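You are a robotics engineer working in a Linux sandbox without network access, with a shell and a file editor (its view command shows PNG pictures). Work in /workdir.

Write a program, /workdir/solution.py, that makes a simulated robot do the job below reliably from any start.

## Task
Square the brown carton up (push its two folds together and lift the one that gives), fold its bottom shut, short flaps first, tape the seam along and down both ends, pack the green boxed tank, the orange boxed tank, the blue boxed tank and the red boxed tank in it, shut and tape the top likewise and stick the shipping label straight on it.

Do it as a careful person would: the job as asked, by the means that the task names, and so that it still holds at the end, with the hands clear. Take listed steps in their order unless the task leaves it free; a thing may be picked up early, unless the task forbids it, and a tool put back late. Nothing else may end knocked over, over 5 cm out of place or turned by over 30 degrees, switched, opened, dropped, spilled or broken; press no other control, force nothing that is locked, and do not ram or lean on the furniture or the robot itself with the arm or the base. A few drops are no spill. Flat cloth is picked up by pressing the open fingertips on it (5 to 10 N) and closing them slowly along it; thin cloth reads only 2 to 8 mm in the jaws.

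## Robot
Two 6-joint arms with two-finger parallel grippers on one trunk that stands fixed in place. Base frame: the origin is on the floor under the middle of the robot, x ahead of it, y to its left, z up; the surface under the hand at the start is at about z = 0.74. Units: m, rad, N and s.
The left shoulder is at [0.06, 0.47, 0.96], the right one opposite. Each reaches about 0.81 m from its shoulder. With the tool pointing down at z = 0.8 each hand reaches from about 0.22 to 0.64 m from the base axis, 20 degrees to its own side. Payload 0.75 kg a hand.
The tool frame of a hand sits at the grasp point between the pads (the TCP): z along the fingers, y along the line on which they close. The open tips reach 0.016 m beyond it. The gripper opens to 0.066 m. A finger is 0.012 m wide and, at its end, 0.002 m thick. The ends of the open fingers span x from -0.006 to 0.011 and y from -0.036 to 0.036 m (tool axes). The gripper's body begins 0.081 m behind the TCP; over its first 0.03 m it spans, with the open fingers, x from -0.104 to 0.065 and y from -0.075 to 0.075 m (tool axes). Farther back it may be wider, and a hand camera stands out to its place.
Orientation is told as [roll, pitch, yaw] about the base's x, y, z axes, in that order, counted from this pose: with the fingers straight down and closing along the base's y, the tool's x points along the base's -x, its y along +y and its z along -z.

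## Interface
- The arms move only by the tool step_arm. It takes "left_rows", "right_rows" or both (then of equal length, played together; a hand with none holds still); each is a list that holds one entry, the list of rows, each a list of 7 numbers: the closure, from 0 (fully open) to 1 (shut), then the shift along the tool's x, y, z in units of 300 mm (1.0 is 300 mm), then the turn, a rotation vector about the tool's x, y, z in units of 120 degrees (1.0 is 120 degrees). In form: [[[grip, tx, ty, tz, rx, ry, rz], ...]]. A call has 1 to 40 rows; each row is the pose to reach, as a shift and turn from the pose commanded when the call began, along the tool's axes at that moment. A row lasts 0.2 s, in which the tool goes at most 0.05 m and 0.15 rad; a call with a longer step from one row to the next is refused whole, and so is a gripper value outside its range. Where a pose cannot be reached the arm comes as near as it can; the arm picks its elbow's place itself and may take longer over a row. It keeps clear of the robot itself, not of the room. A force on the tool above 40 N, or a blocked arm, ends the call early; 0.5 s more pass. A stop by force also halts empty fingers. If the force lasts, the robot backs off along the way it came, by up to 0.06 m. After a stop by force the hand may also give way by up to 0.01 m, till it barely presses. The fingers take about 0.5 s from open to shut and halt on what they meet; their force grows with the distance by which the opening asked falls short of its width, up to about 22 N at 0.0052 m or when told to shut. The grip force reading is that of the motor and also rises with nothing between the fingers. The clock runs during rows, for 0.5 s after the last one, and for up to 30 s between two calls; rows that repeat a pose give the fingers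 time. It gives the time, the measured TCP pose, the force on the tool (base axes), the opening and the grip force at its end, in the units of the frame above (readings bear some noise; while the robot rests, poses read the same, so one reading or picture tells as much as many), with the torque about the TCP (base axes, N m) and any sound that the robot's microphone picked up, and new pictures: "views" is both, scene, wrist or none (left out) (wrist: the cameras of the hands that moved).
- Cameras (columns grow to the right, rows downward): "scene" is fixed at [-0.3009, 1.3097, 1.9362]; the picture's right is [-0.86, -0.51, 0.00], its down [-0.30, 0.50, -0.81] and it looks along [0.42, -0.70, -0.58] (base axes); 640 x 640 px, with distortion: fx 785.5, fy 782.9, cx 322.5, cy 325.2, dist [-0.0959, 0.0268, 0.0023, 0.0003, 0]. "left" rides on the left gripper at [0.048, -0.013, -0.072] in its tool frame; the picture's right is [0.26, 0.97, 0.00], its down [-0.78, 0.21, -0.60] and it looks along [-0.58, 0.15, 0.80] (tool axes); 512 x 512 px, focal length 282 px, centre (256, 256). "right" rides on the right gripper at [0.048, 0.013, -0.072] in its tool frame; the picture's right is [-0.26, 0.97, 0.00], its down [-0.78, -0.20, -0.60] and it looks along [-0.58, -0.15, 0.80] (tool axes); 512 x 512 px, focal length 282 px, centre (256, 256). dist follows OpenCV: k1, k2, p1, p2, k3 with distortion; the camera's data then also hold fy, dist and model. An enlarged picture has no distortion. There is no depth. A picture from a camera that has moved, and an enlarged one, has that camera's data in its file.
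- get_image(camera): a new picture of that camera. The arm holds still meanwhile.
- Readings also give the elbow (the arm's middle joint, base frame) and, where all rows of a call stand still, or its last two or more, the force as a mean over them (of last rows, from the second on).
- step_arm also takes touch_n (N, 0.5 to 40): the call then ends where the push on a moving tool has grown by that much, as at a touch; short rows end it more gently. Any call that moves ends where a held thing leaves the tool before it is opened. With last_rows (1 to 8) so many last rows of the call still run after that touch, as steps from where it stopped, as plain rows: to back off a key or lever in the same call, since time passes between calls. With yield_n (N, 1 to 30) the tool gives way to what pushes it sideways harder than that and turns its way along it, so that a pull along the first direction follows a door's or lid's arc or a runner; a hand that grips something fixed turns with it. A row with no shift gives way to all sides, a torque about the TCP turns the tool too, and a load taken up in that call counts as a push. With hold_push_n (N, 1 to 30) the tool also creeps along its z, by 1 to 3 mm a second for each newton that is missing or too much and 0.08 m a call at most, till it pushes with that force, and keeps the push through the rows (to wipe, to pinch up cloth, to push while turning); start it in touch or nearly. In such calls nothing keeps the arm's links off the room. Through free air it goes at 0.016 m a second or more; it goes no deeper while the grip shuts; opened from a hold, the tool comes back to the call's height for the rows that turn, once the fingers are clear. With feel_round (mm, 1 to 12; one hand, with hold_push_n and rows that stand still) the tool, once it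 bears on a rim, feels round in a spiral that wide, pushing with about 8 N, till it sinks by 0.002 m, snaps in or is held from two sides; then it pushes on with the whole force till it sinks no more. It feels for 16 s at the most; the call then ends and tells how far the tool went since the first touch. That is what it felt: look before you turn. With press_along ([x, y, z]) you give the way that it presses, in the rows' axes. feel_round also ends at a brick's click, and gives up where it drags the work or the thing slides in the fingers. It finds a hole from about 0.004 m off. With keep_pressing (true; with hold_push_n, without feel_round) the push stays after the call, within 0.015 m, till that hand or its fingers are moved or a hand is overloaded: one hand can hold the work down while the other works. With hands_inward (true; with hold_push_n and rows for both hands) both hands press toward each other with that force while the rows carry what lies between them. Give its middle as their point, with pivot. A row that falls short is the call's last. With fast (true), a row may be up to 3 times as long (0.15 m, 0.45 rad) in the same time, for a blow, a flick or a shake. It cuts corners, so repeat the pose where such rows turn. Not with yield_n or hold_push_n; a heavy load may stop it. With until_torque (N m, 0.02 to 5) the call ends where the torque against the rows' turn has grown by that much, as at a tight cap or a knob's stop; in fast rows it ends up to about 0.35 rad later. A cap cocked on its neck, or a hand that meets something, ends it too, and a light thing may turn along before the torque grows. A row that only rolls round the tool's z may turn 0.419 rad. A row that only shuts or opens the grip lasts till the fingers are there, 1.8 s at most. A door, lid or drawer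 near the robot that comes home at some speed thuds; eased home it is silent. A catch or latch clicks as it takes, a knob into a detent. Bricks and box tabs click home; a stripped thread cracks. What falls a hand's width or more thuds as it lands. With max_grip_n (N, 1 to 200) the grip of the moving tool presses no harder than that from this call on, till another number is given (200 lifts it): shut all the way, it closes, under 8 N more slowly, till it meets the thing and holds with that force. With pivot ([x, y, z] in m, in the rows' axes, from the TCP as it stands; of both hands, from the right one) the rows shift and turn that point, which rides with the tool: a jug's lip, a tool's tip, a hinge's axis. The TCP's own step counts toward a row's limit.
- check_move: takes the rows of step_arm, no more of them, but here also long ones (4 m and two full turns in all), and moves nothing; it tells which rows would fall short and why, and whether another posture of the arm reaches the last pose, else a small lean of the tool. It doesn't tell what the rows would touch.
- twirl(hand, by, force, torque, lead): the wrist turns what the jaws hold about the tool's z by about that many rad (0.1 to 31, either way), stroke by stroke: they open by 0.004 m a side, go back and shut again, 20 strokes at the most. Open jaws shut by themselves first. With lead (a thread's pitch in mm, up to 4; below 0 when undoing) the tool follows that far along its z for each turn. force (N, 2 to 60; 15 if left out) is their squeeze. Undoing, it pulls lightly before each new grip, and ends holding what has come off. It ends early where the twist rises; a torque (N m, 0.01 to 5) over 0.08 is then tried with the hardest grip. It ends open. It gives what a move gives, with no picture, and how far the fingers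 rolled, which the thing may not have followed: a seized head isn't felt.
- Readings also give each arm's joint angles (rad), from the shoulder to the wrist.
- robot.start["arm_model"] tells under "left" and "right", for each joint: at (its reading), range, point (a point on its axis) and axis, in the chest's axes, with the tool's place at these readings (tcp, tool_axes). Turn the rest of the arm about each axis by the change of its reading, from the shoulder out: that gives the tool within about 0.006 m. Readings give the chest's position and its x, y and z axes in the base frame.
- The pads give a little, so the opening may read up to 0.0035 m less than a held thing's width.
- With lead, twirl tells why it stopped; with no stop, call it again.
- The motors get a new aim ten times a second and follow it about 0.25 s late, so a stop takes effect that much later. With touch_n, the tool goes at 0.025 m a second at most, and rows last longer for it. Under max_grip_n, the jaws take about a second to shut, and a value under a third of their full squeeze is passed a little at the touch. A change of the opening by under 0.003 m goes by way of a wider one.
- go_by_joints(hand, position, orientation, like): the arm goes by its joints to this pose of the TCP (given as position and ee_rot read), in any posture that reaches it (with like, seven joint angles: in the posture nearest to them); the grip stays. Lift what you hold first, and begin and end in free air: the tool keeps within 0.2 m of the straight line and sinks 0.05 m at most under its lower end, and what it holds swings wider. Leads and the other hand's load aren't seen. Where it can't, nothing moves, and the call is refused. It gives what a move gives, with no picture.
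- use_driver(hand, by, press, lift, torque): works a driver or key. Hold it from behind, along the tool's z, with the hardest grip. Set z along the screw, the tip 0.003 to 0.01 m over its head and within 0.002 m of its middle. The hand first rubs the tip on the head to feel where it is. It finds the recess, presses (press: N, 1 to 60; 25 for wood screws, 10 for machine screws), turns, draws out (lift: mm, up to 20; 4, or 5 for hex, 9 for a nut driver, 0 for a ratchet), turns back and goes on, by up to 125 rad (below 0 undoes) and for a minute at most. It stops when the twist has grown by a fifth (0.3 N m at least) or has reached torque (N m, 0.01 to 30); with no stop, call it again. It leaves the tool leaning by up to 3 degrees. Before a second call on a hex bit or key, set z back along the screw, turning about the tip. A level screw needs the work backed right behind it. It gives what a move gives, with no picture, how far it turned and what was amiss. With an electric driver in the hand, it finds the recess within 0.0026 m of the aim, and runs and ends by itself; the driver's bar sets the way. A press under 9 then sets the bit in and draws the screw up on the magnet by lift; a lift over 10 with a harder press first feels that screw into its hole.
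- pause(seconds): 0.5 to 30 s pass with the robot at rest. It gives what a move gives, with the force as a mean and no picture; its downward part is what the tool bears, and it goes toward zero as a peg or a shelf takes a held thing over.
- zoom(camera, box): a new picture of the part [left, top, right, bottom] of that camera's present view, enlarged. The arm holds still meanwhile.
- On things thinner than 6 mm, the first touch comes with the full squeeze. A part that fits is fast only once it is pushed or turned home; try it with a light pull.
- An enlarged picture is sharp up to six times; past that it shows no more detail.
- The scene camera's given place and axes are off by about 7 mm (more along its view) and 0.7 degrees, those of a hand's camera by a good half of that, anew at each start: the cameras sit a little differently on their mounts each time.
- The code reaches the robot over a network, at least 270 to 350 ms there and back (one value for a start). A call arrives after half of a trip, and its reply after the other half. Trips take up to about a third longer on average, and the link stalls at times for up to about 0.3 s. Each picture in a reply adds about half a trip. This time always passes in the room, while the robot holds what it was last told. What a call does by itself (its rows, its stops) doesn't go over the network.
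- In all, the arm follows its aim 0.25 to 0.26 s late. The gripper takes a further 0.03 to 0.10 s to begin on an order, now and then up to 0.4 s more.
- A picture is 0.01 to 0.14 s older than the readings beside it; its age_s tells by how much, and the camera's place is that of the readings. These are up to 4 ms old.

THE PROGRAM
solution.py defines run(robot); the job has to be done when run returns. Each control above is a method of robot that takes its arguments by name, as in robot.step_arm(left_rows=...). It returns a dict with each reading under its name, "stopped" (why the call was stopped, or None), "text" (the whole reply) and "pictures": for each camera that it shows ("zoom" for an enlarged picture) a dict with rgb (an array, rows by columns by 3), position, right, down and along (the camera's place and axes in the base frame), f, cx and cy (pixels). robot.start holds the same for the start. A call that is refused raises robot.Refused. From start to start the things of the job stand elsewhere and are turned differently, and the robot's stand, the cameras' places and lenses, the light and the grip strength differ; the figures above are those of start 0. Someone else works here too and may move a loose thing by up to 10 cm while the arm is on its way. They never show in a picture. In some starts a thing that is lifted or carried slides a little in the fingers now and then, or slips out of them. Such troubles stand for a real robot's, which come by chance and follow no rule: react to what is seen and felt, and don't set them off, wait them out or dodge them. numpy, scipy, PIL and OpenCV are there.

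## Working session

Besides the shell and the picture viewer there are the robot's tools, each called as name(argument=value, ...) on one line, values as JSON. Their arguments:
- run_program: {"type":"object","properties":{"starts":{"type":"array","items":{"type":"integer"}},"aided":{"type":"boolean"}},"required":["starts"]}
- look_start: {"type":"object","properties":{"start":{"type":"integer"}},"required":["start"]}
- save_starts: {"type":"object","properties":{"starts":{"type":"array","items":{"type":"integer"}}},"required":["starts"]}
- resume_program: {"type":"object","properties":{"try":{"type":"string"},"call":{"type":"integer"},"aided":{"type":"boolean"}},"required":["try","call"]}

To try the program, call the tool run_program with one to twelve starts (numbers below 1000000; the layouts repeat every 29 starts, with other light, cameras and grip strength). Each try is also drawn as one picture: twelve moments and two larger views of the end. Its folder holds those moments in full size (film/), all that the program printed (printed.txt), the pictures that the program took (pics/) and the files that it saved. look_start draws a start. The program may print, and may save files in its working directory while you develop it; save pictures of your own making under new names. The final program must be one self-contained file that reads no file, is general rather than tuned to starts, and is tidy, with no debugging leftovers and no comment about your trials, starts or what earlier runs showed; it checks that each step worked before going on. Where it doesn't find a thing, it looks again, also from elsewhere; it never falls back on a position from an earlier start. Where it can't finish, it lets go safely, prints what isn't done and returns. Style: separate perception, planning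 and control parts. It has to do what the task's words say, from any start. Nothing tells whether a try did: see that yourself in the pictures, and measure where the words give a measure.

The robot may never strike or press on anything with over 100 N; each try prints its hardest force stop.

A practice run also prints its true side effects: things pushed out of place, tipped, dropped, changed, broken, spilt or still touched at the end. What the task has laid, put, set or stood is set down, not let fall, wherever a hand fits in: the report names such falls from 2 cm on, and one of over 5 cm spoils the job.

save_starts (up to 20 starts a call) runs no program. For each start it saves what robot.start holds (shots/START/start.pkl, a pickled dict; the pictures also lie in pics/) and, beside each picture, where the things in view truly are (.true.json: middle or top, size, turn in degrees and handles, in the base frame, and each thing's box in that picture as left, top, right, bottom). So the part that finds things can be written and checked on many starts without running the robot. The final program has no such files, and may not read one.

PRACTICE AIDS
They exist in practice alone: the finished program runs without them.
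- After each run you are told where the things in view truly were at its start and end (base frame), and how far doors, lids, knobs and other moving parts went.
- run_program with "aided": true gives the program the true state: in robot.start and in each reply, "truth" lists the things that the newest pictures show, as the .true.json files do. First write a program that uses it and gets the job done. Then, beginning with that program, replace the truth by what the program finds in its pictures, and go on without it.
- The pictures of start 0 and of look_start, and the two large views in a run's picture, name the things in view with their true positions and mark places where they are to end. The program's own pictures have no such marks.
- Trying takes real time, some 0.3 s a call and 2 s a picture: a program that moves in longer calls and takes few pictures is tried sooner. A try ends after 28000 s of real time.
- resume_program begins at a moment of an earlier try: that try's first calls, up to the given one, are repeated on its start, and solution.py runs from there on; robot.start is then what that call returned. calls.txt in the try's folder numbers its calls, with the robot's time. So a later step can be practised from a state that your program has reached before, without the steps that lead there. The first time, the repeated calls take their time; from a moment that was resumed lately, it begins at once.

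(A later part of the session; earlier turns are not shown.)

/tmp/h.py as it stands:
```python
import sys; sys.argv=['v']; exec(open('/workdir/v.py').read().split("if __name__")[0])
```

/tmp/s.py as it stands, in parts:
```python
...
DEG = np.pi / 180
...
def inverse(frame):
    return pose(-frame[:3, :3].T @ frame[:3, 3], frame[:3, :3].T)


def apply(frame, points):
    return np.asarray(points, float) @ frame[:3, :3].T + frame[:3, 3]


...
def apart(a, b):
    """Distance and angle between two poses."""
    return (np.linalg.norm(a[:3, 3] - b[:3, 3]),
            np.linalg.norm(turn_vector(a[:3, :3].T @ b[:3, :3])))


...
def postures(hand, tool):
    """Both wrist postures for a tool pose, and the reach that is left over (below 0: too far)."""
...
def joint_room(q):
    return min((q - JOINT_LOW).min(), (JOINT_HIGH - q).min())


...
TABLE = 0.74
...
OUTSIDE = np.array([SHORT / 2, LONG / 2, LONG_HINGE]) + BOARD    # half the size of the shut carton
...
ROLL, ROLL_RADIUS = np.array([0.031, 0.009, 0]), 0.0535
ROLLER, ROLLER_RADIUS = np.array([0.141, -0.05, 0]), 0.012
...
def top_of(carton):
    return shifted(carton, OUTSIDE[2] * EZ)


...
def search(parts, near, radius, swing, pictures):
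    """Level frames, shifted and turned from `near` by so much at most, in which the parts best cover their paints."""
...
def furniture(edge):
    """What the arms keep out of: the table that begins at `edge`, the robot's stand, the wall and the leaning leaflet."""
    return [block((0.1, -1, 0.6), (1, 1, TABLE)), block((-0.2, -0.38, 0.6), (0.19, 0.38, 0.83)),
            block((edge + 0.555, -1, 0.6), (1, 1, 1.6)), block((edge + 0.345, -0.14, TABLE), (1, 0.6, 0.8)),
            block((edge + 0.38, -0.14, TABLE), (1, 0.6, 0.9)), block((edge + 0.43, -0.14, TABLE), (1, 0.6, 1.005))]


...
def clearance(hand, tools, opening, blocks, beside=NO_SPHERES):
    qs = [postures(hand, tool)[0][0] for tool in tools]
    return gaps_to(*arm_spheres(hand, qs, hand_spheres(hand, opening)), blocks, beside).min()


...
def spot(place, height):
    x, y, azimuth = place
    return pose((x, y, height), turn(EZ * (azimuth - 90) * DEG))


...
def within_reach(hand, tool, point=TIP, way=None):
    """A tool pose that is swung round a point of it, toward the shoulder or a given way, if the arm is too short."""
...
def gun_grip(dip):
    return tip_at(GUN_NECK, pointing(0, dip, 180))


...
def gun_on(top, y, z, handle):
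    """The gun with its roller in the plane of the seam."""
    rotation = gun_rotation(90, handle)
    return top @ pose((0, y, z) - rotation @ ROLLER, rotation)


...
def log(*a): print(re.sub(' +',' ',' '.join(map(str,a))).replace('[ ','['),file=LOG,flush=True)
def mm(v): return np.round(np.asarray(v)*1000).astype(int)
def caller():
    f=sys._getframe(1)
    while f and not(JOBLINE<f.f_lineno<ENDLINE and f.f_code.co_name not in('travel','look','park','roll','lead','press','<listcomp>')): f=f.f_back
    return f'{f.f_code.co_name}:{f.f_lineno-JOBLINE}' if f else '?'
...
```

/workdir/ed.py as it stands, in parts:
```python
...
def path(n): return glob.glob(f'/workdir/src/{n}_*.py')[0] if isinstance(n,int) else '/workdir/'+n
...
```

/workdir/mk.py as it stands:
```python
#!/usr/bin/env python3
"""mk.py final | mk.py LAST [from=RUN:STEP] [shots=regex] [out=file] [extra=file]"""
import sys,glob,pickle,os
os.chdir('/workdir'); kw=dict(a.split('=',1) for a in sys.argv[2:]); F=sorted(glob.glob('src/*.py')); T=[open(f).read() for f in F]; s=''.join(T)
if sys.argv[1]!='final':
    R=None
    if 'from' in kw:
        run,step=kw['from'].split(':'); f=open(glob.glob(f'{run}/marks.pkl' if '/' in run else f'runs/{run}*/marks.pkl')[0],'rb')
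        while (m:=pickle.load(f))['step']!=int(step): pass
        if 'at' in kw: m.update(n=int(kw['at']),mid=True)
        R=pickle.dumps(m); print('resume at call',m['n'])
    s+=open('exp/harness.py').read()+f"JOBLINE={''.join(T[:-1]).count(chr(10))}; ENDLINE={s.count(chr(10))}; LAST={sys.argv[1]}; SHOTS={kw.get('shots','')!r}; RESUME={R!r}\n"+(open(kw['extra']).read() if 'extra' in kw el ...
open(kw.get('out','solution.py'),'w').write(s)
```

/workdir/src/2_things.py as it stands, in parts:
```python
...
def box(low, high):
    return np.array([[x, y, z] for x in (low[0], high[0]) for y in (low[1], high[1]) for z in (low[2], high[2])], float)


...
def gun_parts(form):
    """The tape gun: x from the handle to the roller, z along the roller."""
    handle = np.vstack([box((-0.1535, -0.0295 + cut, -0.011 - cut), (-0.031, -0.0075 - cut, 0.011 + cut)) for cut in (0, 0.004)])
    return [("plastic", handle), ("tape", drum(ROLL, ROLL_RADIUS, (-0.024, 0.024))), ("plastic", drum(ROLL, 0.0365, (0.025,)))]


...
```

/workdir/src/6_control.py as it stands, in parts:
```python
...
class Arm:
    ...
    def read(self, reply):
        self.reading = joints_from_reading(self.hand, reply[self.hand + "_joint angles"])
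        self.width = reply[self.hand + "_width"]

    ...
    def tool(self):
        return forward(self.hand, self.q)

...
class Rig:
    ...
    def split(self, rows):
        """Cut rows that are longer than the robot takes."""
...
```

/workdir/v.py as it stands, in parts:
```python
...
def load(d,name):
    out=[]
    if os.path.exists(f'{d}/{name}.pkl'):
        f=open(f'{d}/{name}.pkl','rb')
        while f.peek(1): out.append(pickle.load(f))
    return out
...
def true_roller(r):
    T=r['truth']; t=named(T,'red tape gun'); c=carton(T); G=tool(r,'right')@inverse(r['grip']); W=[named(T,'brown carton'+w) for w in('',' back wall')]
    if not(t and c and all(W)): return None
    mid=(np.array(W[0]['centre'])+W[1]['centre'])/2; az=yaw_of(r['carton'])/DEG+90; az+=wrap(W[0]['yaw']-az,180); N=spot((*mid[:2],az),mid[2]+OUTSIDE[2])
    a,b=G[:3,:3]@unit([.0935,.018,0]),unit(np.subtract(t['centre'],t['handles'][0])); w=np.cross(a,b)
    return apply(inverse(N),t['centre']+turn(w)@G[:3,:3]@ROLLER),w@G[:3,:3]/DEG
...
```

```bash
cd /workdir; sed -n 108,122p src/4_travel.py; sed -n 12,30p src/2_things.py; sed -n 70,86p src/2_things.py; grep -n "def work_spot" -A8 src/5_plans.py
cat > /tmp/w1.py <<'E'
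import sys; runs=sys.argv[1:]
exec(open('/tmp/h.py').read())
H=box((-0.13,-0.035,-0.011),(-0.0,-0.0,0.011))
for run in runs:
  for d in sorted(glob.glob(f'runs/{run}*')):
    n=d.split('start')[1]
    R=[r for r in load(d,'rec') if 'right_width' in r and r['who'].startswith(('run_tape','roll','lead','go','seen_grip')) and r.get('grip') is not None]
    if not R: continue
    hp=gun_parts(())[0][1]
    X=[(apply(tool(r,'right')@inverse(r['grip']),hp)[:,0].max(),r['n'],tool(r,'right')[:3,3]) for r in R]
    e=re.search(r'edge (\d+)',open(d+'/log.txt').read())
    m=max(X,key=lambda x:x[0])
    print(run,n,'edge',e and e.group(1),'max handle x',round(m[0],3),m[1],m[2].round(3),'grip',round(np.median([r['right_grasp_force'] for r in R]),1))
E
python3 /tmp/w1.py 063 064 068 069
```

```text
    return corners


def furniture(edge):
    """What the arms keep out of: the table that begins at `edge`, the robot's stand, the wall and the leaning leaflet."""
    return [block((0.1, -1, 0.6), (1, 1, TABLE)), block((-0.2, -0.38, 0.6), (0.19, 0.38, 0.83)),
            block((edge + 0.555, -1, 0.6), (1, 1, 1.6)), block((edge + 0.345, -0.14, TABLE), (1, 0.6, 0.8)),
            block((edge + 0.38, -0.14, TABLE), (1, 0.6, 0.9)), block((edge + 0.43, -0.14, TABLE), (1, 0.6, 1.005))]


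def comfort(hand, tools):
    """How far (rad) a path stays from the joints' ends, from full stretch and from a straight wrist."""
    trail, room = follow(hand, postures(hand, tools[0])[0][0], list(tools))
    return min(room, min(q[4] for q in trail) - 0.1)

TANK_PAINTS = ("green", "orange", "blue", "red")
LABEL = np.array([0.114, 0.076])
LABEL_HEIGHT = 0.075                                  # on its feeder
GUN_HEIGHT = 0.029                                    # of its middle, as it lies
ROLL, ROLL_RADIUS = np.array([0.031, 0.009, 0]), 0.0535
ROLLER, ROLLER_RADIUS = np.array([0.141, -0.05, 0]), 0.012
GUN_NECK = np.array([-0.04, -0.0185, -0.013])         # where the fingertips hold the handle
EXTENTS = {"gun": [((-0.04, -0.065, -0.03), (0.155, 0.063, 0.028)), ((-0.155, -0.03, -0.03), (-0.03, -0.007, 0.015))],
           "label": [((-0.057, -0.06, -0.075), (0.086, 0.06, 0.002))], **dict.fromkeys(TANK_PAINTS, [(-TANK / 2, TANK / 2)])}
GUN_SPHERES = np.array([[0.031, 0.009, 0, 0.06], [0.137, -0.043, 0, 0.032], [0.095, -0.025, 0, 0.035],
                        [-0.09, -0.018, 0, 0.02], [-0.135, -0.018, 0, 0.02]])
TANK_SPHERES = np.array([[x, 0, 0, 0.037] for x in (-0.038, 0, 0.038)])
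LABEL_SPHERES = np.array([[-0.025, 0, 0, 0.045], [0.025, 0, -0.015, 0.05]])
LOADS = {  # covering spheres, mass, centre of mass and working point of what a hand may hold
    None: (np.zeros((0, 4)), 0, 0 * EZ, 0 * EZ), "label": (LABEL_SPHERES, 0, 0 * EZ, 0 * EZ),
    "gun": (GUN_SPHERES, 0.33, np.array([0.02, -0.01, 0]), ROLLER), **dict.fromkeys(TANK_PAINTS, (TANK_SPHERES, 0.05, 0 * EZ, 0 * EZ))}


def box(low, high):
        size = TANK + sum(form) * EY
        return [(paint, box(size * (-0.5, -0.5, 0.5), size / 2))]
    return parts


def gun_parts(form):
    """The tape gun: x from the handle to the roller, z along the roller."""
    handle = np.vstack([box((-0.1535, -0.0295 + cut, -0.011 - cut), (-0.031, -0.0075 - cut, 0.011 + cut)) for cut in (0, 0.004)])
    return [("plastic", handle), ("tape", drum(ROLL, ROLL_RADIUS, (-0.024, 0.024))), ("plastic", drum(ROLL, 0.0365, (0.025,)))]


def held_gun_parts(form):
    """The gun about its neck, with the tape that runs down to the roller."""
    band = np.vstack([drum(ROLLER, ROLLER_RADIUS, (-0.024, 0.024)), drum(ROLL - ROLL_RADIUS * EY, 0, (-0.024, 0.024))[:2]])
    return [(paint, corners - GUN_NECK) for paint, corners in gun_parts(form)[:2] + [("tape", band)]]


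21:def work_spot(edge, gun):
22-    """Where both hands reach all flaps, with the carton well on the table and clear of the lying gun."""
23-    return np.clip(edge + 0.08, 0.408, 0.423), np.clip(gun[1, 3] + 0.232, -0.065, -0.03), 137
24-
25-
26-def best_of(plan, *choices):
27-    """The best plan over all combinations of choices; `plan` gives its merit first."""
28-    return max((plan(*choice) for choice in product(*choices)), key=lambda option: option[0])[1:]
29-
063 44 edge 295 max handle x 0.724 425 [ 0.652 -0.301  0.878] grip 32.8
063 46 edge 255 max handle x 0.724 162 [ 0.649 -0.299  0.956] grip 24.9
063 58 edge 240 max handle x 0.726 408 [ 0.65  -0.298  0.88 ] grip 32.9
063 62 edge 300 max handle x 0.727 190 [ 0.653 -0.298  0.954] grip 22.8
063 63 edge 255 max handle x 0.729 166 [ 0.655 -0.295  0.955] grip 23.8
063 64 edge 295 max handle x 0.73 416 [ 0.651 -0.294  0.88 ] grip 32.8
063 68 edge 250 max handle x 0.734 605 [ 0.655 -0.289  0.879] grip 20.7
063 70 edge 350 max handle x 0.742 172 [ 0.668 -0.292  0.953] grip 32.9
064 63 edge 255 max handle x 0.719 411 [ 0.645 -0.304  0.883] grip 23.9
064 66 edge 335 max handle x 0.741 169 [ 0.664 -0.283  0.955] grip 32.8
064 68 edge 250 max handle x 0.726 465 [ 0.649 -0.298  0.88 ] grip 20.2
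064 71 edge 250 max handle x 0.716 188 [ 0.645 -0.304  0.955] grip 23.8
064 72 edge 250 max handle x 0.733 177 [ 0.657 -0.291  0.953] grip 23.9
064 73 edge 295 max handle x 0.728 422 [ 0.65  -0.301  0.88 ] grip 29.8
064 75 edge 255 max handle x 0.718 163 [ 0.647 -0.301  0.956] grip 32.9
064 76 edge 255 max handle x 0.733 234 [ 0.659 -0.296  0.957] grip 32.6
064 87 edge 245 max handle x 0.724 164 [ 0.648 -0.304  0.959] grip 28.8
068 88 edge 305 max handle x 0.726 165 [ 0.653 -0.293  0.954] grip 30.8
068 89 edge 305 max handle x 0.729 530 [ 0.655 -0.306  0.879] grip 32.9
068 90 edge 300 max handle x 0.723 444 [ 0.648 -0.276  0.882] grip 20.9
068 91 edge 295 max handle x 0.719 432 [ 0.645 -0.302  0.879] grip 24.8
068 93 edge 295 max handle x 0.731 418 [ 0.652 -0.299  0.879] grip 32.7
068 94 edge 250 max handle x 0.733 181 [ 0.657 -0.294  0.956] grip 23.8
068 96 edge 255 max handle x 0.72 163 [ 0.648 -0.3    0.954] grip 28.8
068 98 edge 245 max handle x 0.723 179 [ 0.65  -0.297  0.954] grip 32.8
068 99 edge 350 max handle x 0.735 180 [ 0.663 -0.3    0.951] grip 27.8
069 100 edge 250 max handle x 0.725 445 [ 0.653 -0.3    0.878] grip 32.8
069 101 edge 250 max handle x 0.689 172 [ 0.63  -0.306  1.06 ] grip 0.1
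069 102 edge 295 max handle x 0.719 434 [ 0.646 -0.303  0.88 ] grip 24.4
069 103 edge 245 max handle x 0.74 202 [ 0.66  -0.276  0.956] grip 19.9
069 104 edge 250 max handle x 0.727 197 [ 0.653 -0.273  0.955] grip 32.8
069 105 edge 255 max handle x 0.736 472 [ 0.661 -0.298  0.888] grip 32.8
069 92 edge 255 max handle x 0.719 165 [ 0.643 -0.307  0.959] grip 24.8
069 95 edge 340 max handle x 0.741 414 [ 0.663 -0.296  0.88 ] grip 26.8
069 97 edge 250 max handle x 0.727 221 [ 0.651 -0.305  0.956] grip 25.9
```

```bash
cd /workdir; cat /tmp/load.py; grep -n "def within_reach" -A16 src/*.py | cut -d- -f3- ; grep -n "def hand_spheres" -A16 src/*.py | cut -d- -f3-; sed -n 1,11p src/2_things.py; sed -n 1,22p src/6_control.py; grep -n "def pressing" -A14 src/6_control.py; grep -n "def arm_spheres\|def gaps_to\|def clearance\|def clear" -A10 src/4_travel.py | cut -d- -f2-
```

```text
import glob,os,sys,pickle
for f in sorted(glob.glob('/workdir/src/[1-7]_*.py')): exec(compile(open(f).read(),os.path.basename(f),'exec'))
def mm(v): return ','.join(str(int(round(x*1000))) for x in np.ravel(v))
def dg(v): return ','.join(str(int(round(x/DEG))) for x in np.ravel(v))
src/5_plans.py:40:def within_reach(hand, tool, point=TIP, way=None):
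    """A tool pose that is swung round a point of it, toward the shoulder or a given way, if the arm is too short."""
    place = apply(tool, point)
    way = way or np.sign(np.cross(tool[:3, 2], place - SHOULDER[hand])[2])
    for swing in range(12):
        swung = about(place, way * swing * DEG * EZ) @ tool
        (q, _), spare = postures(hand, swung)
        if spare > 0.014 and joint_room(q) > 0.09:
            break
    return swung


def on_flat(frame, ys, zs, right_dip=80):
    """Both hands steep on the middle line of the lying carton, with the inner edges of their tips at these y and z."""
    return {"left": frame @ tip_at((0, ys[0], zs[0]), pointing(-90, 72, 180), 1),
            "right": frame @ tip_at((0, ys[1], zs[1]), pointing(90, right_dip), -1)}

src/4_travel.py:24:def hand_spheres(hand, opening):
    """Spheres (x, y, z, radius in the tool frame) that cover a hand."""
    fingers = [(0.002, side * (opening / 2 + out), z, radius) for side in (-1, 1)
               for out, z, radius in ((0.002, 0.008, 0.01), (0.007, -0.015, 0.016), (0.012, -0.048, 0.028))]
    rail = [(0, y, -0.084, 0.026) for y in (-0.055, -0.02, 0.02, 0.055)]
    camera = (0.053, 0.015 if hand == "right" else -0.015, -0.08, 0.02)
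    return np.array(fingers + rail + [camera, (0, 0, -0.135, 0.044), (-0.08, 0, -0.115, 0.038), (0, 0, -0.195, 0.046)])


def arm_spheres(hand, qs, on_tool):
    """Centres of the spheres that cover an arm, for each row of joint angles, and their radii."""
    position, rotation, joints = np.tile(SHOULDER[hand], (len(qs), 1)), np.eye(3), []
    for angles, axis, link in zip(np.transpose(qs), JOINT_AXIS, LINK):
        rotation = rotation @ Rotation.from_rotvec(np.outer(angles, axis)).as_matrix()
        position = position + rotation @ link
        joints.append(position)
    forearm = np.linspace(joints[1], joints[2], 6, endpoint=False, axis=1)


# ======================================================================
# The things of the job, as lists of (paint, corners of a convex part)
# ======================================================================

TABLE = 0.74
LONG, SHORT, FLAP, BOARD = 0.25, 0.16, 0.08, 0.003    # the carton's inner sides, its flaps, its thickness
LONG_HINGE, SHORT_HINGE = 0.0505, 0.047               # from the middle of the walls
OUTSIDE = np.array([SHORT / 2, LONG / 2, LONG_HINGE]) + BOARD    # half the size of the shut carton
TANK = np.array([0.115, 0.052, 0.042])


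# ======================================================================
# Control: the arms
# ======================================================================

STIFFNESS = np.array([62, 240, 210, 78, 37, 12.0])               # N m / rad
SAG_STIFFNESS = np.array([43, 380, 330, 60, 150, 30])            # the same, against the arm's own weight
FRICTION_PLAY = np.array([0.003, 0.011, 0.009, 0.001, 0.0, 0.003])  # rad by which friction holds a joint back
TORQUE_NOISE = np.array([0.25, 2.5, 1.8, 0.1, 0.06, 0.04])       # N m that friction may hide
LINK_MASSES = ((1, 0.79, (0.02, 0, 0.2)), (2, 0.73, (0, 0, 0.186)), (5, 0.72, (-0.008, 0, 0.1)))
PAD_GIVE = 0.0005                                                # m / N by which a held tool gives in the jaws
JAW_GIVE = 0.0009                                                # m by which a held tool may lever the jaws open
FRICTION_LAG = 0.01                                              # m by which friction holds a tool back at most
STRAY = np.array([0.008, 0.012, 0.025])                          # m by which a stroke is corrected at most
ROW_TIME, ROW_SHIFT, ROW_TURN, ROW_JOINT, CALL_ROWS = 0.2, 0.0495, 0.148, 0.3, 40


class Trouble(Exception):
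    """A step can't be done."""


99:    def pressing(self, directions):
100-        """The force (N) that the joints' give shows along the z axis of `directions`, and the give there (m / N).
101-
102-        Little force is expected along the x axis.
103-        """
104-        frames = link_frames(self.hand, self.q)
105-        given = nearest_posture(self.hand, self.command, self.reading)[0] - self.reading - self.lead(self.q, 0 * EZ)
106-        levers = np.array([joint_torques(frames, apply(frames[-1], self.point), way) for way in directions.T])
107-        weighed = levers / TORQUE_NOISE ** 2
108-        if abs(self.reading[4]) < 0.12:     # the two rolls of a nearly straight wrist can't be told apart
109-            weighed[:, [3, 5]] = 0
110-        force = np.linalg.solve(weighed @ levers.T + np.diag([1, 0.01, 0.01]), weighed @ (given * STIFFNESS))
111-        return force[2], levers[2] ** 2 @ (1 / STIFFNESS)
112-
113-    def rows_for(self, tools, push):
33:def arm_spheres(hand, qs, on_tool):
    """Centres of the spheres that cover an arm, for each row of joint angles, and their radii."""
    position, rotation, joints = np.tile(SHOULDER[hand], (len(qs), 1)), np.eye(3), []
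    for angles, axis, link in zip(np.transpose(qs), JOINT_AXIS, LINK):
        rotation = rotation @ Rotation.from_rotvec(np.outer(angles, axis)).as_matrix()
        position = position + rotation @ link
        joints.append(position)
    forearm = np.linspace(joints[1], joints[2], 6, endpoint=False, axis=1)
    tool = position[:, None] + on_tool[:, :3] @ rotation.transpose(0, 2, 1)
    return np.concatenate([forearm, tool], axis=1), np.r_[np.full(6, 0.04), on_tool[:, 3]]

-
45:def gaps_to(centres, radii, blocks, spheres=NO_SPHERES):
    """For each placing of an arm, its distance from each block and from a cluster of spheres."""
    gaps = [np.linalg.norm(np.maximum(np.abs(apply(back, centres)) - half, 0), axis=2) for back, half in blocks]
    gaps.append((cdist(centres.reshape(-1, 3), spheres[0]) - spheres[1]).min(axis=1).reshape(centres.shape[:2]))
    return (np.array(gaps) - radii).min(axis=2).T


def joint_line(a, b, step):
    return np.linspace(a, b, int(np.linalg.norm((b - a) * TRAVEL_WEIGHT) / step) + 2)


-
124:def clearance(hand, tools, opening, blocks, beside=NO_SPHERES):
    qs = [postures(hand, tool)[0][0] for tool in tools]
    return gaps_to(*arm_spheres(hand, qs, hand_spheres(hand, opening)), blocks, beside).min()


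def vantage(hand, target, view, blocks, beside):
    """A tool pose from which the hand's camera sees a target, about as wished: azimuth, dip, distance and spin."""
    mount, random = CAMERA_MOUNT[hand], np.random.default_rng(0)
    for k in range(400):
        azimuth, dip, distance, spin = view + random.normal(size=4) * (20, 8, 0.04, 25) * k / 100
        rotation = pointing(azimuth, dip, spin) @ axes(mount[:3, :3] @ (0, -0.35, 1), x=EX).T
```

```bash
cd /workdir; cat > /tmp/w2.py <<'E'
exec(open('/tmp/load.py').read())
end=OUTSIDE[1]+ROLLER_RADIUS-0.004
for cx,cy in((0.408,-0.055),(0.423,-0.065)):
 for zc in(0.792,0.871):
  top=top_of(spot((cx,cy,137),zc))
  print('carton',cx,cy,zc)
  for dip in(59,52,45):
   grip=gun_grip(dip)
   for y,hs in((-end,(143,150,157,164)),(end,(27,20,13,6))):
    o=[]
    for h in hs:
     s=''
     for z in(-0.055,-0.005):
      t0=gun_on(top,y,z,h)@grip
      t=within_reach('right',t0,apply(inverse(grip),ROLLER),np.sign(y))
      (q,_),spare=postures('right',t)
      sw=apart(t,t0)[1]/DEG
      cl=clearance('right',[t],0.022,furniture(0.245)[:2])
      roll=apply(t@inverse(grip),ROLL)[2]-ROLL_RADIUS-TABLE
      s+=f' sw{sw:.0f} sp{spare*1000:.0f} jr{joint_room(q):.2f}'+(f' cl{cl*1000:.0f} r{roll*1000:.0f}' if z<-.05 else '')
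     o.append(f'{h}:{s}')
    print('  dip',dip,' | '.join(o))
E
python3 /tmp/w2.py
```

```text
carton 0.408 -0.055 0.792
  dip 59 143: sw0 sp88 jr0.35 cl97 r16 sw0 sp87 jr0.45 | 150: sw0 sp74 jr0.25 cl67 r1 sw0 sp76 jr0.35 | 157: sw0 sp61 jr0.14 cl37 r-14 sw0 sp66 jr0.25 | 164: sw4 sp71 jr0.11 cl6 r-29 sw0 sp57 jr0.15
  dip 59 27: sw0 sp51 jr0.24 cl20 r100 sw0 sp50 jr0.33 | 20: sw0 sp36 jr0.12 cl-7 r90 sw0 sp38 jr0.22 | 13: sw4 sp44 jr0.10 cl-26 r79 sw0 sp27 jr0.10 | 6: sw9 sp60 jr0.09 cl-28 r67 sw4 sp39 jr0.10
  dip 52 143: sw0 sp65 jr0.30 cl103 r16 sw0 sp63 jr0.39 | 150: sw0 sp51 jr0.19 cl72 r1 sw0 sp52 jr0.28 | 157: sw2 sp49 jr0.11 cl41 r-14 sw0 sp42 jr0.17 | 164: sw7 sp64 jr0.10 cl9 r-29 sw2 sp43 jr0.11
  dip 52 27: sw0 sp27 jr0.15 cl25 r100 sw0 sp24 jr0.22 | 20: sw3 sp28 jr0.09 cl-4 r90 sw1 sp18 jr0.12 | 13: sw8 sp42 jr0.10 cl-26 r79 sw5 sp29 jr0.12 | 6: sw11 sp46 jr0.05 cl-28 r67 sw8 sp36 jr0.09
  dip 45 143: sw0 sp42 jr0.23 cl108 r16 sw0 sp39 jr0.30 | 150: sw0 sp27 jr0.09 cl77 r1 sw0 sp27 jr0.18 | 157: sw5 sp41 jr0.09 cl44 r-14 sw2 sp28 jr0.12 | 164: sw11 sp63 jr0.10 cl11 r-29 sw6 sp42 jr0.11
  dip 45 27: sw3 sp17 jr0.10 cl29 r100 sw3 sp14 jr0.17 | 20: sw8 sp30 jr0.11 cl-1 r90 sw6 sp19 jr0.14 | 13: sw11 sp33 jr0.07 cl-26 r79 sw9 sp25 jr0.11 | 6: sw11 sp21 jr-0.07 cl-28 r67 sw11 sp27 jr0.05
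carton 0.408 -0.055 0.871
  dip 59 143: sw0 sp84 jr0.49 cl176 r95 sw0 sp76 jr0.56 | 150: sw0 sp75 jr0.40 cl146 r80 sw0 sp70 jr0.48 | 157: sw0 sp67 jr0.31 cl116 r65 sw0 sp65 jr0.39 | 164: sw0 sp60 jr0.22 cl85 r50 sw0 sp61 jr0.31
  dip 59 27: sw0 sp47 jr0.36 cl99 r179 sw0 sp38 jr0.41 | 20: sw0 sp36 jr0.26 cl72 r169 sw0 sp31 jr0.32 | 13: sw0 sp27 jr0.15 cl43 r158 sw0 sp24 jr0.23 | 6: sw2 sp30 jr0.11 cl15 r146 sw0 sp19 jr0.13
  dip 52 143: sw0 sp60 jr0.43 cl182 r95 sw0 sp51 jr0.48 | 150: sw0 sp51 jr0.33 cl151 r80 sw0 sp45 jr0.39 | 157: sw0 sp42 jr0.23 cl120 r65 sw0 sp40 jr0.30 | 164: sw0 sp35 jr0.12 cl88 r50 sw0 sp35 jr0.21
  dip 52 27: sw0 sp21 jr0.25 cl104 r179 sw1 sp17 jr0.31 | 20: sw1 sp16 jr0.15 cl75 r169 sw2 sp15 jr0.23 | 13: sw3 sp18 jr0.11 cl46 r158 sw3 sp15 jr0.17 | 6: sw6 sp27 jr0.10 cl16 r146 sw4 sp15 jr0.11
  dip 45 143: sw0 sp35 jr0.34 cl187 r95 sw0 sp25 jr0.37 | 150: sw0 sp26 jr0.22 cl156 r80 sw0 sp19 jr0.27 | 157: sw0 sp17 jr0.10 cl123 r65 sw1 sp19 jr0.20 | 164: sw4 sp32 jr0.12 cl90 r50 sw1 sp15 jr0.10
  dip 45 27: sw4 sp16 jr0.23 cl108 r179 sw6 sp16 jr0.32 | 20: sw6 sp17 jr0.17 cl78 r169 sw7 sp16 jr0.25 | 13: sw8 sp20 jr0.13 cl48 r158 sw8 sp16 jr0.19 | 6: sw11 sp29 jr0.11 cl17 r146 sw9 sp18 jr0.13
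carton 0.423 -0.065 0.792
  dip 59 143: sw0 sp73 jr0.30 cl97 r16 sw0 sp72 jr0.40 | 150: sw0 sp59 jr0.20 cl67 r1 sw0 sp61 jr0.30 | 157: sw1 sp51 jr0.11 cl37 r-14 sw0 sp51 jr0.20 | 164: sw6 sp67 jr0.09 cl6 r-29 sw0 sp42 jr0.09
  dip 59 27: sw0 sp62 jr0.28 cl20 r100 sw0 sp61 jr0.37 | 20: sw0 sp48 jr0.17 cl-7 r90 sw0 sp49 jr0.27 | 13: sw2 sp45 jr0.10 cl-26 r79 sw0 sp38 jr0.16 | 6: sw7 sp60 jr0.09 cl-28 r67 sw2 sp40 jr0.10
  dip 52 143: sw0 sp50 jr0.25 cl103 r16 sw0 sp49 jr0.33 | 150: sw0 sp36 jr0.12 cl72 r1 sw0 sp37 jr0.22 | 157: sw4 sp45 jr0.09 cl41 r-14 sw0 sp27 jr0.10 | 164: sw10 sp66 jr0.10 cl9 r-29 sw4 sp40 jr0.10
  dip 52 27: sw0 sp38 jr0.20 cl25 r100 sw0 sp36 jr0.28 | 20: sw1 sp28 jr0.10 cl-4 r90 sw0 sp24 jr0.16 | 13: sw6 sp42 jr0.10 cl-26 r79 sw2 sp24 jr0.09 | 6: sw11 sp58 jr0.09 cl-28 r67 sw6 sp37 jr0.10
  dip 45 143: sw0 sp27 jr0.16 cl108 r16 sw0 sp24 jr0.23 | 150: sw3 sp29 jr0.10 cl77 r1 sw1 sp18 jr0.12 | 157: sw8 sp43 jr0.10 cl44 r-14 sw4 sp24 jr0.10 | 164: sw11 sp48 jr0.05 cl11 r-29 sw8 sp38 jr0.10
  dip 45 27: sw1 sp18 jr0.11 cl29 r100 sw1 sp15 jr0.17 | 20: sw6 sp31 jr0.12 cl-1 r90 sw3 sp14 jr0.10 | 13: sw10 sp40 jr0.10 cl-26 r79 sw7 sp26 jr0.11 | 6: sw11 sp33 jr-0.01 cl-28 r67 sw11 sp40 jr0.11
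carton 0.423 -0.065 0.871
  dip 59 143: sw0 sp70 jr0.44 cl176 r95 sw0 sp62 jr0.50 | 150: sw0 sp61 jr0.35 cl146 r80 sw0 sp56 jr0.42 | 157: sw0 sp52 jr0.25 cl116 r65 sw0 sp50 jr0.33 | 164: sw0 sp45 jr0.16 cl85 r50 sw0 sp46 jr0.25
  dip 59 27: sw0 sp58 jr0.41 cl99 r179 sw0 sp49 jr0.47 | 20: sw0 sp48 jr0.31 cl72 r169 sw0 sp42 jr0.38 | 13: sw0 sp39 jr0.21 cl43 r158 sw0 sp36 jr0.29 | 6: sw0 sp31 jr0.11 cl15 r146 sw0 sp31 jr0.20
  dip 52 143: sw0 sp45 jr0.37 cl182 r95 sw0 sp37 jr0.41 | 150: sw0 sp36 jr0.26 cl151 r80 sw0 sp30 jr0.32 | 157: sw0 sp27 jr0.15 cl120 r65 sw0 sp25 jr0.22 | 164: sw2 sp31 jr0.10 cl88 r50 sw0 sp20 jr0.13
  dip 52 27: sw0 sp32 jr0.31 cl104 r179 sw0 sp23 jr0.35 | 20: sw0 sp22 jr0.20 cl75 r169 sw0 sp16 jr0.24 | 13: sw1 sp18 jr0.11 cl46 r158 sw1 sp15 jr0.17 | 6: sw4 sp27 jr0.10 cl16 r146 sw2 sp16 jr0.11
  dip 45 143: sw0 sp21 jr0.25 cl187 r95 sw1 sp16 jr0.31 | 150: sw1 sp16 jr0.16 cl156 r80 sw2 sp15 jr0.24 | 157: sw3 sp19 jr0.11 cl123 r65 sw3 sp16 jr0.18 | 164: sw6 sp28 jr0.10 cl90 r50 sw4 sp17 jr0.12
  dip 45 27: sw2 sp17 jr0.23 cl108 r179 sw4 sp17 jr0.32 | 20: sw4 sp18 jr0.18 cl78 r169 sw5 sp16 jr0.25 | 13: sw5 sp15 jr0.09 cl48 r158 sw6 sp17 jr0.19 | 6: sw9 sp30 jr0.12 cl17 r146 sw7 sp18 jr0.13
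```

```bash
cd /workdir; cat /tmp/g5.py; grep -n felt mk.py exp/*.py 2>/dev/null | head; head -62 runs/069_start103/felt.txt | cut -c1-150
```

```text
import sys; A=sys.argv[1:]
exec(open('/tmp/h.py').read())
import itertools
for run in A:
  for d in sorted(glob.glob(f'runs/{run}*')):
    if not os.path.exists(d+'/felt.txt'): continue
    F=[l.strip().split(',') for l in open(d+'/felt.txt')]; lines=sorted({f[0] for f in F})
    if len(lines)<4: continue
    R=[r for r in load(d,'rec') if 'right_width' in r]
    G=[list(g) for l,g in itertools.groupby(R,key=lambda r:r['who']) if l=='run_tape:'+lines[2]]
    FF=[list(g) for l,g in itertools.groupby(F,key=lambda f:f[0]) if l==lines[2]]
    for g,f in zip(G,FF):
        r=g[1]; dip=np.arcsin(-r['grip'][2,2])/DEG
        fz=[x['right_ft_force'][2] for x in g[:len(f)]]
        print(run,d[14:],f'dip{dip:.0f}',dg(joints_from_reading('right',r['right_joint angles'])[3:5]),'n',len(f),*[f'{a[1]}/{b:.0f}/{a[4]}' for a,b in zip(f,fz)][:9])
exp/harness.py:30:_pressing=Arm.pressing; FELT=open('felt.txt','w')
432,4.7,5,0,-1
432,3.8,3,-1,-6
432,3.0,3,-1,-8
432,2.6,3,-2,-9
434,4.4,2,0,3
434,5.4,1,-7,5
434,5.2,0,-8,7
434,7.8,-2,-8,8
441,5.6,3,-4,2
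441,4.7,0,-6,2
441,6.3,-4,-8,5
441,7.6,-2,-6,4
441,8.1,-2,-6,2
444,3.0,4,0,-10
444,0.9,2,-7,-18
444,-0.1,1,-8,-24
444,-0.4,1,-8,-28
444,-0.6,2,-7,-28
444,-0.4,2,-7,-27
444,-0.2,3,-7,-26
444,-0.1,3,-7,-26
444,-0.1,3,-2,-28
444,0.2,3,-6,-26
444,-0.1,3,-7,-27
444,-0.4,4,-9,-28
432,4.7,6,3,-3
432,3.8,5,0,-8
432,2.4,2,3,-12
432,1.5,3,0,-17
432,1.0,3,2,-21
432,0.1,4,3,-26
432,-0.4,2,2,-27
432,-0.5,2,3,-27
432,-0.4,2,2,-29
432,-0.2,2,4,-29
434,3.7,3,0,1
434,7.6,0,-1,4
434,3.9,1,-5,2
434,4.8,-1,-3,6
434,7.3,-4,-6,9
434,4.1,0,-4,6
441,-0.0,4,-2,0
441,8.0,-1,-3,7
441,5.5,-2,-8,3
441,3.7,-3,-7,5
441,11.0,-6,-8,8
441,4.7,-2,-4,1
441,4.7,-3,-1,3
444,3.6,2,-4,-7
444,2.2,4,-4,-13
444,1.8,2,-8,-15
444,1.4,2,-7,-20
444,1.7,4,-1,-23
432,5.1,6,4,-1
432,2.7,3,7,-10
432,1.6,2,8,-18
432,0.2,3,5,-25
432,0.2,2,3,-26
432,0.1,3,2,-26
432,0.3,4,3,-25
432,0.3,2,3,-25
432,0.5,4,0,-25
```

```bash
cd /workdir; sed -n 24,98p src/6_control.py; sed -n 113,135p src/6_control.py
```

```text
    """Joint torques caused by a force at a point of link `last`."""
    torques = np.zeros(6)
    for j in range(last + 1):
        torques[j] = np.cross(point - frames[j][:3, 3], force) @ (frames[j][:3, :3] @ JOINT_AXIS[j])
    return torques


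class Arm:
    """One arm: what it reads, where it truly is, and what to command to get it somewhere."""

    def __init__(self, hand, reply):
        self.hand = hand
        self.zero = np.zeros(6)             # true minus read joint angles
        self.mount = CAMERA_MOUNT[hand]
        self.gain = np.ones(3)              # undoes the colour cast of its camera
        self.play = FRICTION_PLAY.copy()
        self.side = np.zeros(6)             # the way each joint moved last
        self.trim = np.zeros(6)             # learnt correction of the command
        self.push = np.zeros(3)             # force that the tool is to exert
        self.opening = FULL_OPENING
        self.carry(None)
        self.read(reply)
        self.aim = self.q.copy()
        self.command = forward(hand, self.reading)
        self.unsure = True                  # the commanded pose is only an estimate

    def read(self, reply):
        self.reading = joints_from_reading(self.hand, reply[self.hand + "_joint angles"])
        self.width = reply[self.hand + "_width"]

    def recalibrate(self, zero, mount):
        self.aim, self.zero, self.mount = self.aim + zero - self.zero, zero, mount

    def carry(self, name, grip=np.eye(4)):
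        """Note what the hand holds; `grip` is the tool's pose in that thing's frame."""
        spheres, mass, centre, point = LOADS[name]
        self.held, self.grip = name, grip
        self.load, self.point = (mass, apply(inverse(grip), centre)), apply(inverse(grip), point)
        self.cargo = np.c_[apply(inverse(grip), spheres[:, :3]), spheres[:, 3]]

    @property
    def q(self):
        return self.reading + self.zero

    @property
    def tool(self):
        return forward(self.hand, self.q)

    @property
    def goal(self):
        return forward(self.hand, self.aim)

    @property
    def tip(self):
        return apply(self.tool, TIP)

    @property
    def has_lost_load(self):
        return self.load[0] > 0 and self.width < 0.012

    def spheres(self, qs, laden=True):
        return arm_spheres(self.hand, qs, np.vstack([hand_spheres(self.hand, self.width), *[self.cargo] * laden]))

    def lead(self, q, push):
        """By how much the commanded angles have to lead for the joints to bear the weights and a push."""
        frames = link_frames(self.hand, q)
        own = sum(joint_torques(frames, apply(frames[link], centre), -9.81 * mass * EZ, link)
                  for link, mass, centre in LINK_MASSES)
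        outer = joint_torques(frames, apply(frames[-1], self.load[1]), 9.81 * self.load[0] * EZ)
        outer += joint_torques(frames, apply(frames[-1], self.point), push)
        return outer / STIFFNESS - own / SAG_STIFFNESS

    def command_for(self, q, side, push):
        return forward(self.hand, q - self.zero + self.lead(q, push) + side * self.play + self.trim)

    def rows_for(self, tools, push):
        """(joint aim, friction side, command) for each wanted tool pose."""
        q, side, rows = self.aim, self.side, []
        for tool in tools:
            after, spare = nearest_posture(self.hand, tool, q)
            if spare < -0.004 or joint_room(after) < 0:
                raise Trouble(f"the {self.hand} hand can't reach where it has to go")
            side = np.clip(side + (after - q) / 0.002, -1, 1)
            q = after
            rows.append((q, side, self.command_for(q, side, push)))
        return rows

    def encode(self, commands):
        """The robot's rows for a list of commanded poses."""
        closure = float(1 - self.opening / FULL_OPENING)
        return [[closure, *(offset_of(inverse(self.command) @ command) / np.repeat([0.3, 120 * DEG], 3)).tolist()] for command in commands]

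    def arrive(self, aim, side, command):
        """Note a reached row; with the wrist nearly straight the robot may have chosen its other posture."""
        self.aim, self.side, self.command = nearest_posture(self.hand, forward(self.hand, aim), self.q)[0], side, command

    def cut_short(self, why):
        """Take over the commanded pose that the robot has set after a call that ended early."""
```

```bash
cd /workdir; cat two.sh; ls sim; grep -n "grip\|GRIP" sim/*.py | cut -c1-220 | head -30; sed -n 28,40p exp/harness.py | cut -c1-260; python3 /tmp/g5.py 068 069 | awk '{print $2,$3}' | tr '\n' ';'
```

```text
#!/bin/bash
# two.sh A B [args]: two local layouts side by side
a=$1; b=$2; shift 2
(./loc.py $a "$@" > /tmp/la.txt 2>&1 & ./loc.py $b "$@" > /tmp/lb.txt 2>&1; wait); cat /tmp/la.txt; echo ======; cat /tmp/lb.txt
cal.pkl
fake.py
layouts.json
mc.py
mklayouts.py
replica.py
sim/replica.py:73:        s.qc={}; s.cmd={}; s.grip={h:0 for h in HANDS}
sim/replica.py:78:    def save(s): return dict(qpos=s.d.qpos.copy(),spring=s.m.qpos_spring.copy(),k=s.m.jnt_stiffness.copy(),own=dict(qc=dict(s.qc),cmd=dict(s.cmd),grip=dict(s.grip),taped=s.taped.copy()),time=s.d.time)
sim/replica.py:85:        m,d=s.m,s.d; s.queue.append({h:(s.qc[h].copy(),s.grip[h]) for h in HANDS}); now=s.queue[0]
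sim/replica.py:138:            if 'max_grip_n' in k: f=min(22,k['max_grip_n']); i=8*HANDS.index(h)+6; s.m.actuator_forcerange[i:i+2]=[-f,22]
sim/replica.py:149:                if r[0]!=s.grip[h] and dd<1e-4: t=.6
sim/replica.py:150:                s.cmd[h]=T; s.grip[h]=r[0]
_let_go=let_go
def let_go(b): e=sys.exc_info()[1]; log('SETBACK',b.rig.robot.n,str(e)[:70],*[f'{f.name}:{f.lineno-JOBLINE}' for f in traceback.extract_tb(e.__traceback__) if JOBLINE<f.lineno<ENDLINE][1:]); _let_go(b)
_pressing=Arm.pressing; FELT=open('felt.txt','w')
def pressing(s,d):
    r=_pressing(s,d); print(caller().split(':')[-1],f'{r[0]:.1f}',*mm((apply(s.goal,s.point)-apply(s.tool,s.point))@d),sep=',',file=FELT,flush=True); return r
Arm.pressing=pressing
_locate=locate
def locate(model,near,pictures,*a,**k):
    s=_locate(model,near,pictures,*a,**k)
    pickle.dump(dict(who=caller(),ns=[p.n for p in pictures],name=model.__qualname__.split('.')[0],parts=model(s.form),near=near,frame=s.frame,form=s.form,support=s.support,count=s.count,args={a:b for a,b in k.items() if a!='context'}),SEEN); SEEN.flush(); ret
def run(robot):
    st=pickle.loads(RESUME) if RESUME else None
    rec=Rec(robot,st['n'] if st else 0); bench=rec.bench=Bench(rec); first=0
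88 dip59;88 dip59;89 dip59;89 dip59;89 dip59;90 dip59;90 dip59;91 dip59;91 dip59;93 dip59;93 dip59;94 dip59;94 dip59;96 dip59;96 dip59;98 dip59;98 dip59;99 dip59;99 dip59;100 dip59;100 dip59;102 dip59;102 dip59;103 dip59;103 dip59;103 dip59;103 dip59;103 dip59;104 dip59;104 dip59;105 dip59;105 dip59;92 dip59;92 dip59;95 dip59;95 dip59;97 dip59;97 dip59;
```

```bash
cd /workdir; cat > /tmp/w3.py <<'E'
import sys; runs=sys.argv[1:]
exec(open('/tmp/h.py').read())
import itertools
for run in runs:
  for d in sorted(glob.glob(f'runs/{run}*')):
    n=d.split('start')[1]
    if not os.path.exists(d+'/felt.txt'): continue
    F=[l.strip().split(',') for l in open(d+'/felt.txt')]; lines=sorted({f[0] for f in F})
    if len(lines)<4: continue
    R=[r for r in load(d,'rec') if 'right_width' in r]
    for k in (0,3):
      for g in [list(g) for l,g in itertools.groupby(R,key=lambda r:r['who']) if l=='run_tape:'+lines[k]]:
        o=[]
        for r in g:
            t=true_roller(r)
            if t:
                G=inverse(r['carton'])@tool(r,'right')@inverse(r['grip']); h=np.arctan2(-G[2,0],-G[1,0])/DEG
                o.append(f"{t[0][1]*1000:.0f},{t[0][2]*1000:.0f} h{h-t[1][2]:.0f} w{r['right_width']*1000-21.7:.1f}")
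        if o: print(n,'far ' if k==0 else 'near',f"{g[0]['right_grasp_force']:.0f}N",' | '.join(o if len(o)<7 else o[:2]+o[2:-1:3]+o[-1:]))
E
python3 /tmp/w3.py 063_start68 064_start68 068_start90 068_start94 069 | sort -k2,2 -s
```

```text
68 far  21N -141,-65 h141 w0.7 | -142,-62 h138 w1.7 | -142,-46 h137 w1.9 | -141,-29 h137 w1.9 | -142,-24 h136 w2.1
68 far  21N -141,-63 h140 w1.1 | -141,-58 h137 w1.9 | -141,-43 h137 w1.9 | -140,-31 h136 w2.1 | -141,-20 h136 w2.3
68 far  21N -141,-70 h138 w1.9 | -140,-66 h136 w2.3 | -141,-47 h135 w2.3 | -141,-33 h135 w2.9 | -141,-27 h134 w2.9
68 far  20N -140,-69 h138 w1.9 | -141,-64 h136 w2.5 | -141,-50 h135 w2.7 | -141,-33 h134 w2.9 | -141,-24 h134 w2.9
68 far  21N -141,-63 h142 w0.5 | -141,-57 h140 w1.1 | -141,-40 h139 w1.1 | -142,-22 h139 w1.1 | -141,-13 h139 w1.1
68 far  21N -141,-60 h141 w0.9 | -140,-53 h140 w1.1 | -140,-35 h140 w1.1 | -141,-22 h139 w1.3 | -141,-13 h138 w1.5
90 far  21N -141,-59 h142 w0.4 | -141,-51 h140 w1.1 | -141,-38 h140 w1.1 | -141,-21 h140 w1.1 | -141,-11 h140 w1.1
90 far  21N -141,-54 h143 w0.6 | -142,-51 h140 w1.1 | -141,-33 h140 w1.1 | -141,-18 h140 w1.1 | -141,-10 h140 w1.3
94 far  24N -142,-53 h143 w0.1 | -141,-46 h142 w0.4 | -141,-26 h142 w0.4 | -141,-11 h142 w0.4 | -135,6 h143 w0.4
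100 far  33N -141,-51 h144 w0.0 | -141,-39 h143 w0.0 | -141,-26 h143 w0.0 | -141,-10 h143 w0.0 | -135,7 h144 w0.0
100 far  33N -142,-57 h141 w0.3 | -142,-47 h141 w0.4 | -141,-33 h141 w0.5 | -140,-14 h141 w0.7 | -140,-7 h141 w0.7
102 far  25N -141,-57 h141 w0.7 | -141,-53 h140 w0.9 | -141,-34 h140 w0.9 | -141,-18 h139 w0.9 | -142,-10 h139 w0.9
103 far  20N -142,-64 h140 w1.2 | -142,-60 h138 w1.8 | -141,-53 h139 w1.8 | -142,-39 h139 w1.8 | -142,-23 h139 w1.8 | -142,-14 h139 w1.8
103 far  20N -141,-71 h137 w2.4 | -141,-72 h136 w2.4 | -142,-72 h137 w2.4 | -142,-62 h137 w2.1 | -142,-46 h137 w2.1 | -142,-26 h138 w2.1 | -142,-19 h137 w2.1
103 far  20N -141,-71 h137 w2.4 | -141,-70 h136 w2.4 | -142,-74 h136 w2.4 | -141,-61 h138 w2.1 | -141,-43 h138 w2.1 | -141,-26 h138 w2.1 | -141,-16 h138 w2.1
103 far  19N -142,-77 h135 w2.7 | -141,-74 h135 w2.7 | -143,-77 h135 w2.7 | -142,-64 h136 w2.7 | -140,-43 h136 w2.7 | -142,-31 h137 w2.4 | -141,-20 h137 w2.4
104 far  33N -141,-58 h143 w0.0 | -142,-50 h142 w0.0 | -141,-30 h142 w0.0 | -141,-11 h143 w0.0 | -140,-1 h142 w0.0
105 far  33N -140,-57 h143 w0.0 | -142,-48 h142 w0.0 | -142,-31 h142 w0.0 | -142,-13 h142 w0.0 | -142,-5 h142 w0.0
105 far  34N -140,-48 h144 w0.2 | -141,-44 h142 w0.2 | -141,-26 h142 w0.2 | -141,-7 h142 w0.4 | -134,8 h143 w0.4
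92 far  25N -141,-57 h142 w0.4 | -141,-53 h140 w0.8 | -141,-33 h140 w0.8 | -140,-17 h140 w1.0 | -140,-9 h140 w1.0
92 far  25N -141,-59 h141 w0.8 | -140,-55 h139 w1.2 | -142,-35 h139 w1.2 | -141,-18 h139 w1.2 | -141,-11 h139 w1.2
95 far  28N -141,-57 h143 w0.1 | -140,-44 h143 w0.1 | -142,-31 h142 w0.1 | -140,-12 h143 w0.1 | -141,-4 h142 w0.1
95 far  27N -141,-60 h141 w0.7 | -142,-48 h140 w0.7 | -140,-29 h140 w0.7 | -140,-21 h139 w1.1 | -140,-10 h139 w1.4
97 far  26N -141,-58 h143 w0.4 | -141,-48 h142 w0.4 | -141,-28 h143 w0.4 | -141,-14 h142 w0.4 | -138,3 h143 w0.4
97 far  26N -141,-53 h142 w0.4 | -141,-47 h142 w0.4 | -141,-27 h141 w0.4 | -140,-14 h140 w0.7 | -140,-7 h140 w0.7
68 near 21N 141,-36 h25 w1.9 | 142,-48 h27 w2.1 | 143,-63 h28 w2.3 | 143,-82 h29 w2.7
68 near 21N 145,-39 h28 w2.7 | 144,-40 h28 w2.7 | 146,-44 h30 w3.1 | 146,-56 h32 w3.9 | 147,-73 h36 w4.1 | 146,-85 h38 w4.1
68 near 21N 144,-30 h24 w1.5 | 144,-33 h26 w1.9 | 146,-41 h28 w2.7 | 146,-58 h33 w3.9 | 147,-88 h39 w4.7 | 147,-84 h40 w4.7 | 146,-90 h40 w4.9
68 near 21N 143,-24 h22 w0.7 | 143,-26 h23 w0.9 | 144,-43 h27 w1.9 | 145,-55 h32 w3.5 | 146,-85 h38 w3.9
68 near 21N 141,-31 h24 w1.3 | 143,-37 h26 w1.5 | 142,-52 h26 w1.5 | 143,-72 h26 w1.5
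68 near 21N 143,-32 h26 w1.9 | 143,-28 h26 w1.9 | 144,-27 h26 w1.9 | 150,-42 h27 w1.9 | 150,-62 h28 w1.9 | 150,-69 h31 w1.9
90 near 21N 142,-31 h27 w1.8 | 142,-43 h27 w1.8 | 142,-59 h26 w1.8 | 142,-73 h26 w1.8
90 near 20N 142,-14 h23 w0.6 | 142,-39 h27 w1.8 | 144,-57 h31 w1.8 | 142,-74 h31 w1.8
94 near 24N 142,-18 h22 w0.6 | 143,-31 h24 w0.6 | 145,-51 h28 w1.2 | 145,-64 h30 w1.2
100 near 34N 142,-21 h21 w0.2 | 142,-16 h22 w0.1 | 141,-30 h21 w0.1 | 141,-48 h21 w0.2 | 142,-61 h22 w0.3
100 near 33N 142,-20 h21 w0.3 | 143,-25 h22 w0.3 | 143,-48 h25 w0.3 | 142,-60 h27 w0.3
102 near 25N 143,-21 h21 w0.7 | 143,-32 h24 w1.0 | 143,-38 h24 w1.0 | 144,-61 h27 w1.0 | 144,-71 h29 w1.2
103 near 20N 144,-28 h26 w1.8 | 143,-28 h26 w1.5 | 144,-41 h27 w1.5 | 143,-57 h29 w1.5 | 144,-78 h30 w1.5
103 near 20N 144,-30 h24 w1.5 | 145,-35 h26 w1.5 | 144,-36 h26 w1.5 | 144,-61 h28 w1.5 | 145,-79 h30 w1.5
103 near 20N 142,-20 h23 w0.9 | 142,-36 h24 w1.2 | 143,-54 h27 w1.2 | 143,-69 h30 w1.2
103 near 20N 143,-27 h25 w1.5 | 144,-39 h26 w1.5 | 143,-56 h28 w1.5 | 144,-76 h30 w1.5
104 near 33N 142,-19 h20 w0.0 | 142,-23 h20 w0.0 | 140,-37 h20 w0.0 | 141,-56 h20 w0.0
105 near 34N 142,-15 h21 w0.0 | 142,-23 h22 w0.0 | 141,-42 h21 w0.0 | 141,-55 h21 w0.0
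105 near 33N 143,-14 h21 w0.2 | 142,-26 h22 w0.2 | 143,-40 h25 w0.4 | 143,-55 h27 w0.4
92 near 25N 141,-18 h22 w0.6 | 142,-38 h22 w0.6 | 141,-50 h22 w0.6 | 142,-66 h23 w0.6
92 near 25N 142,-23 h22 w0.8 | 141,-31 h24 w1.0 | 142,-52 h27 w1.0 | 142,-69 h29 w1.0
95 near 27N 142,-19 h21 w0.4 | 142,-28 h21 w0.4 | 142,-44 h21 w0.4 | 142,-58 h21 w0.4
95 near 27N 142,-20 h21 w0.4 | 142,-27 h23 w0.4 | 143,-49 h26 w0.4 | 143,-68 h29 w1.1
97 near 26N 142,-20 h21 w0.4 | 142,-29 h22 w0.4 | 142,-51 h23 w0.7 | 142,-67 h24 w0.7
97 near 26N 142,-20 h21 w0.4 | 143,-27 h23 w0.4 | 143,-32 h24 w0.7 | 144,-53 h27 w1.0 | 144,-68 h29 w1.0
```

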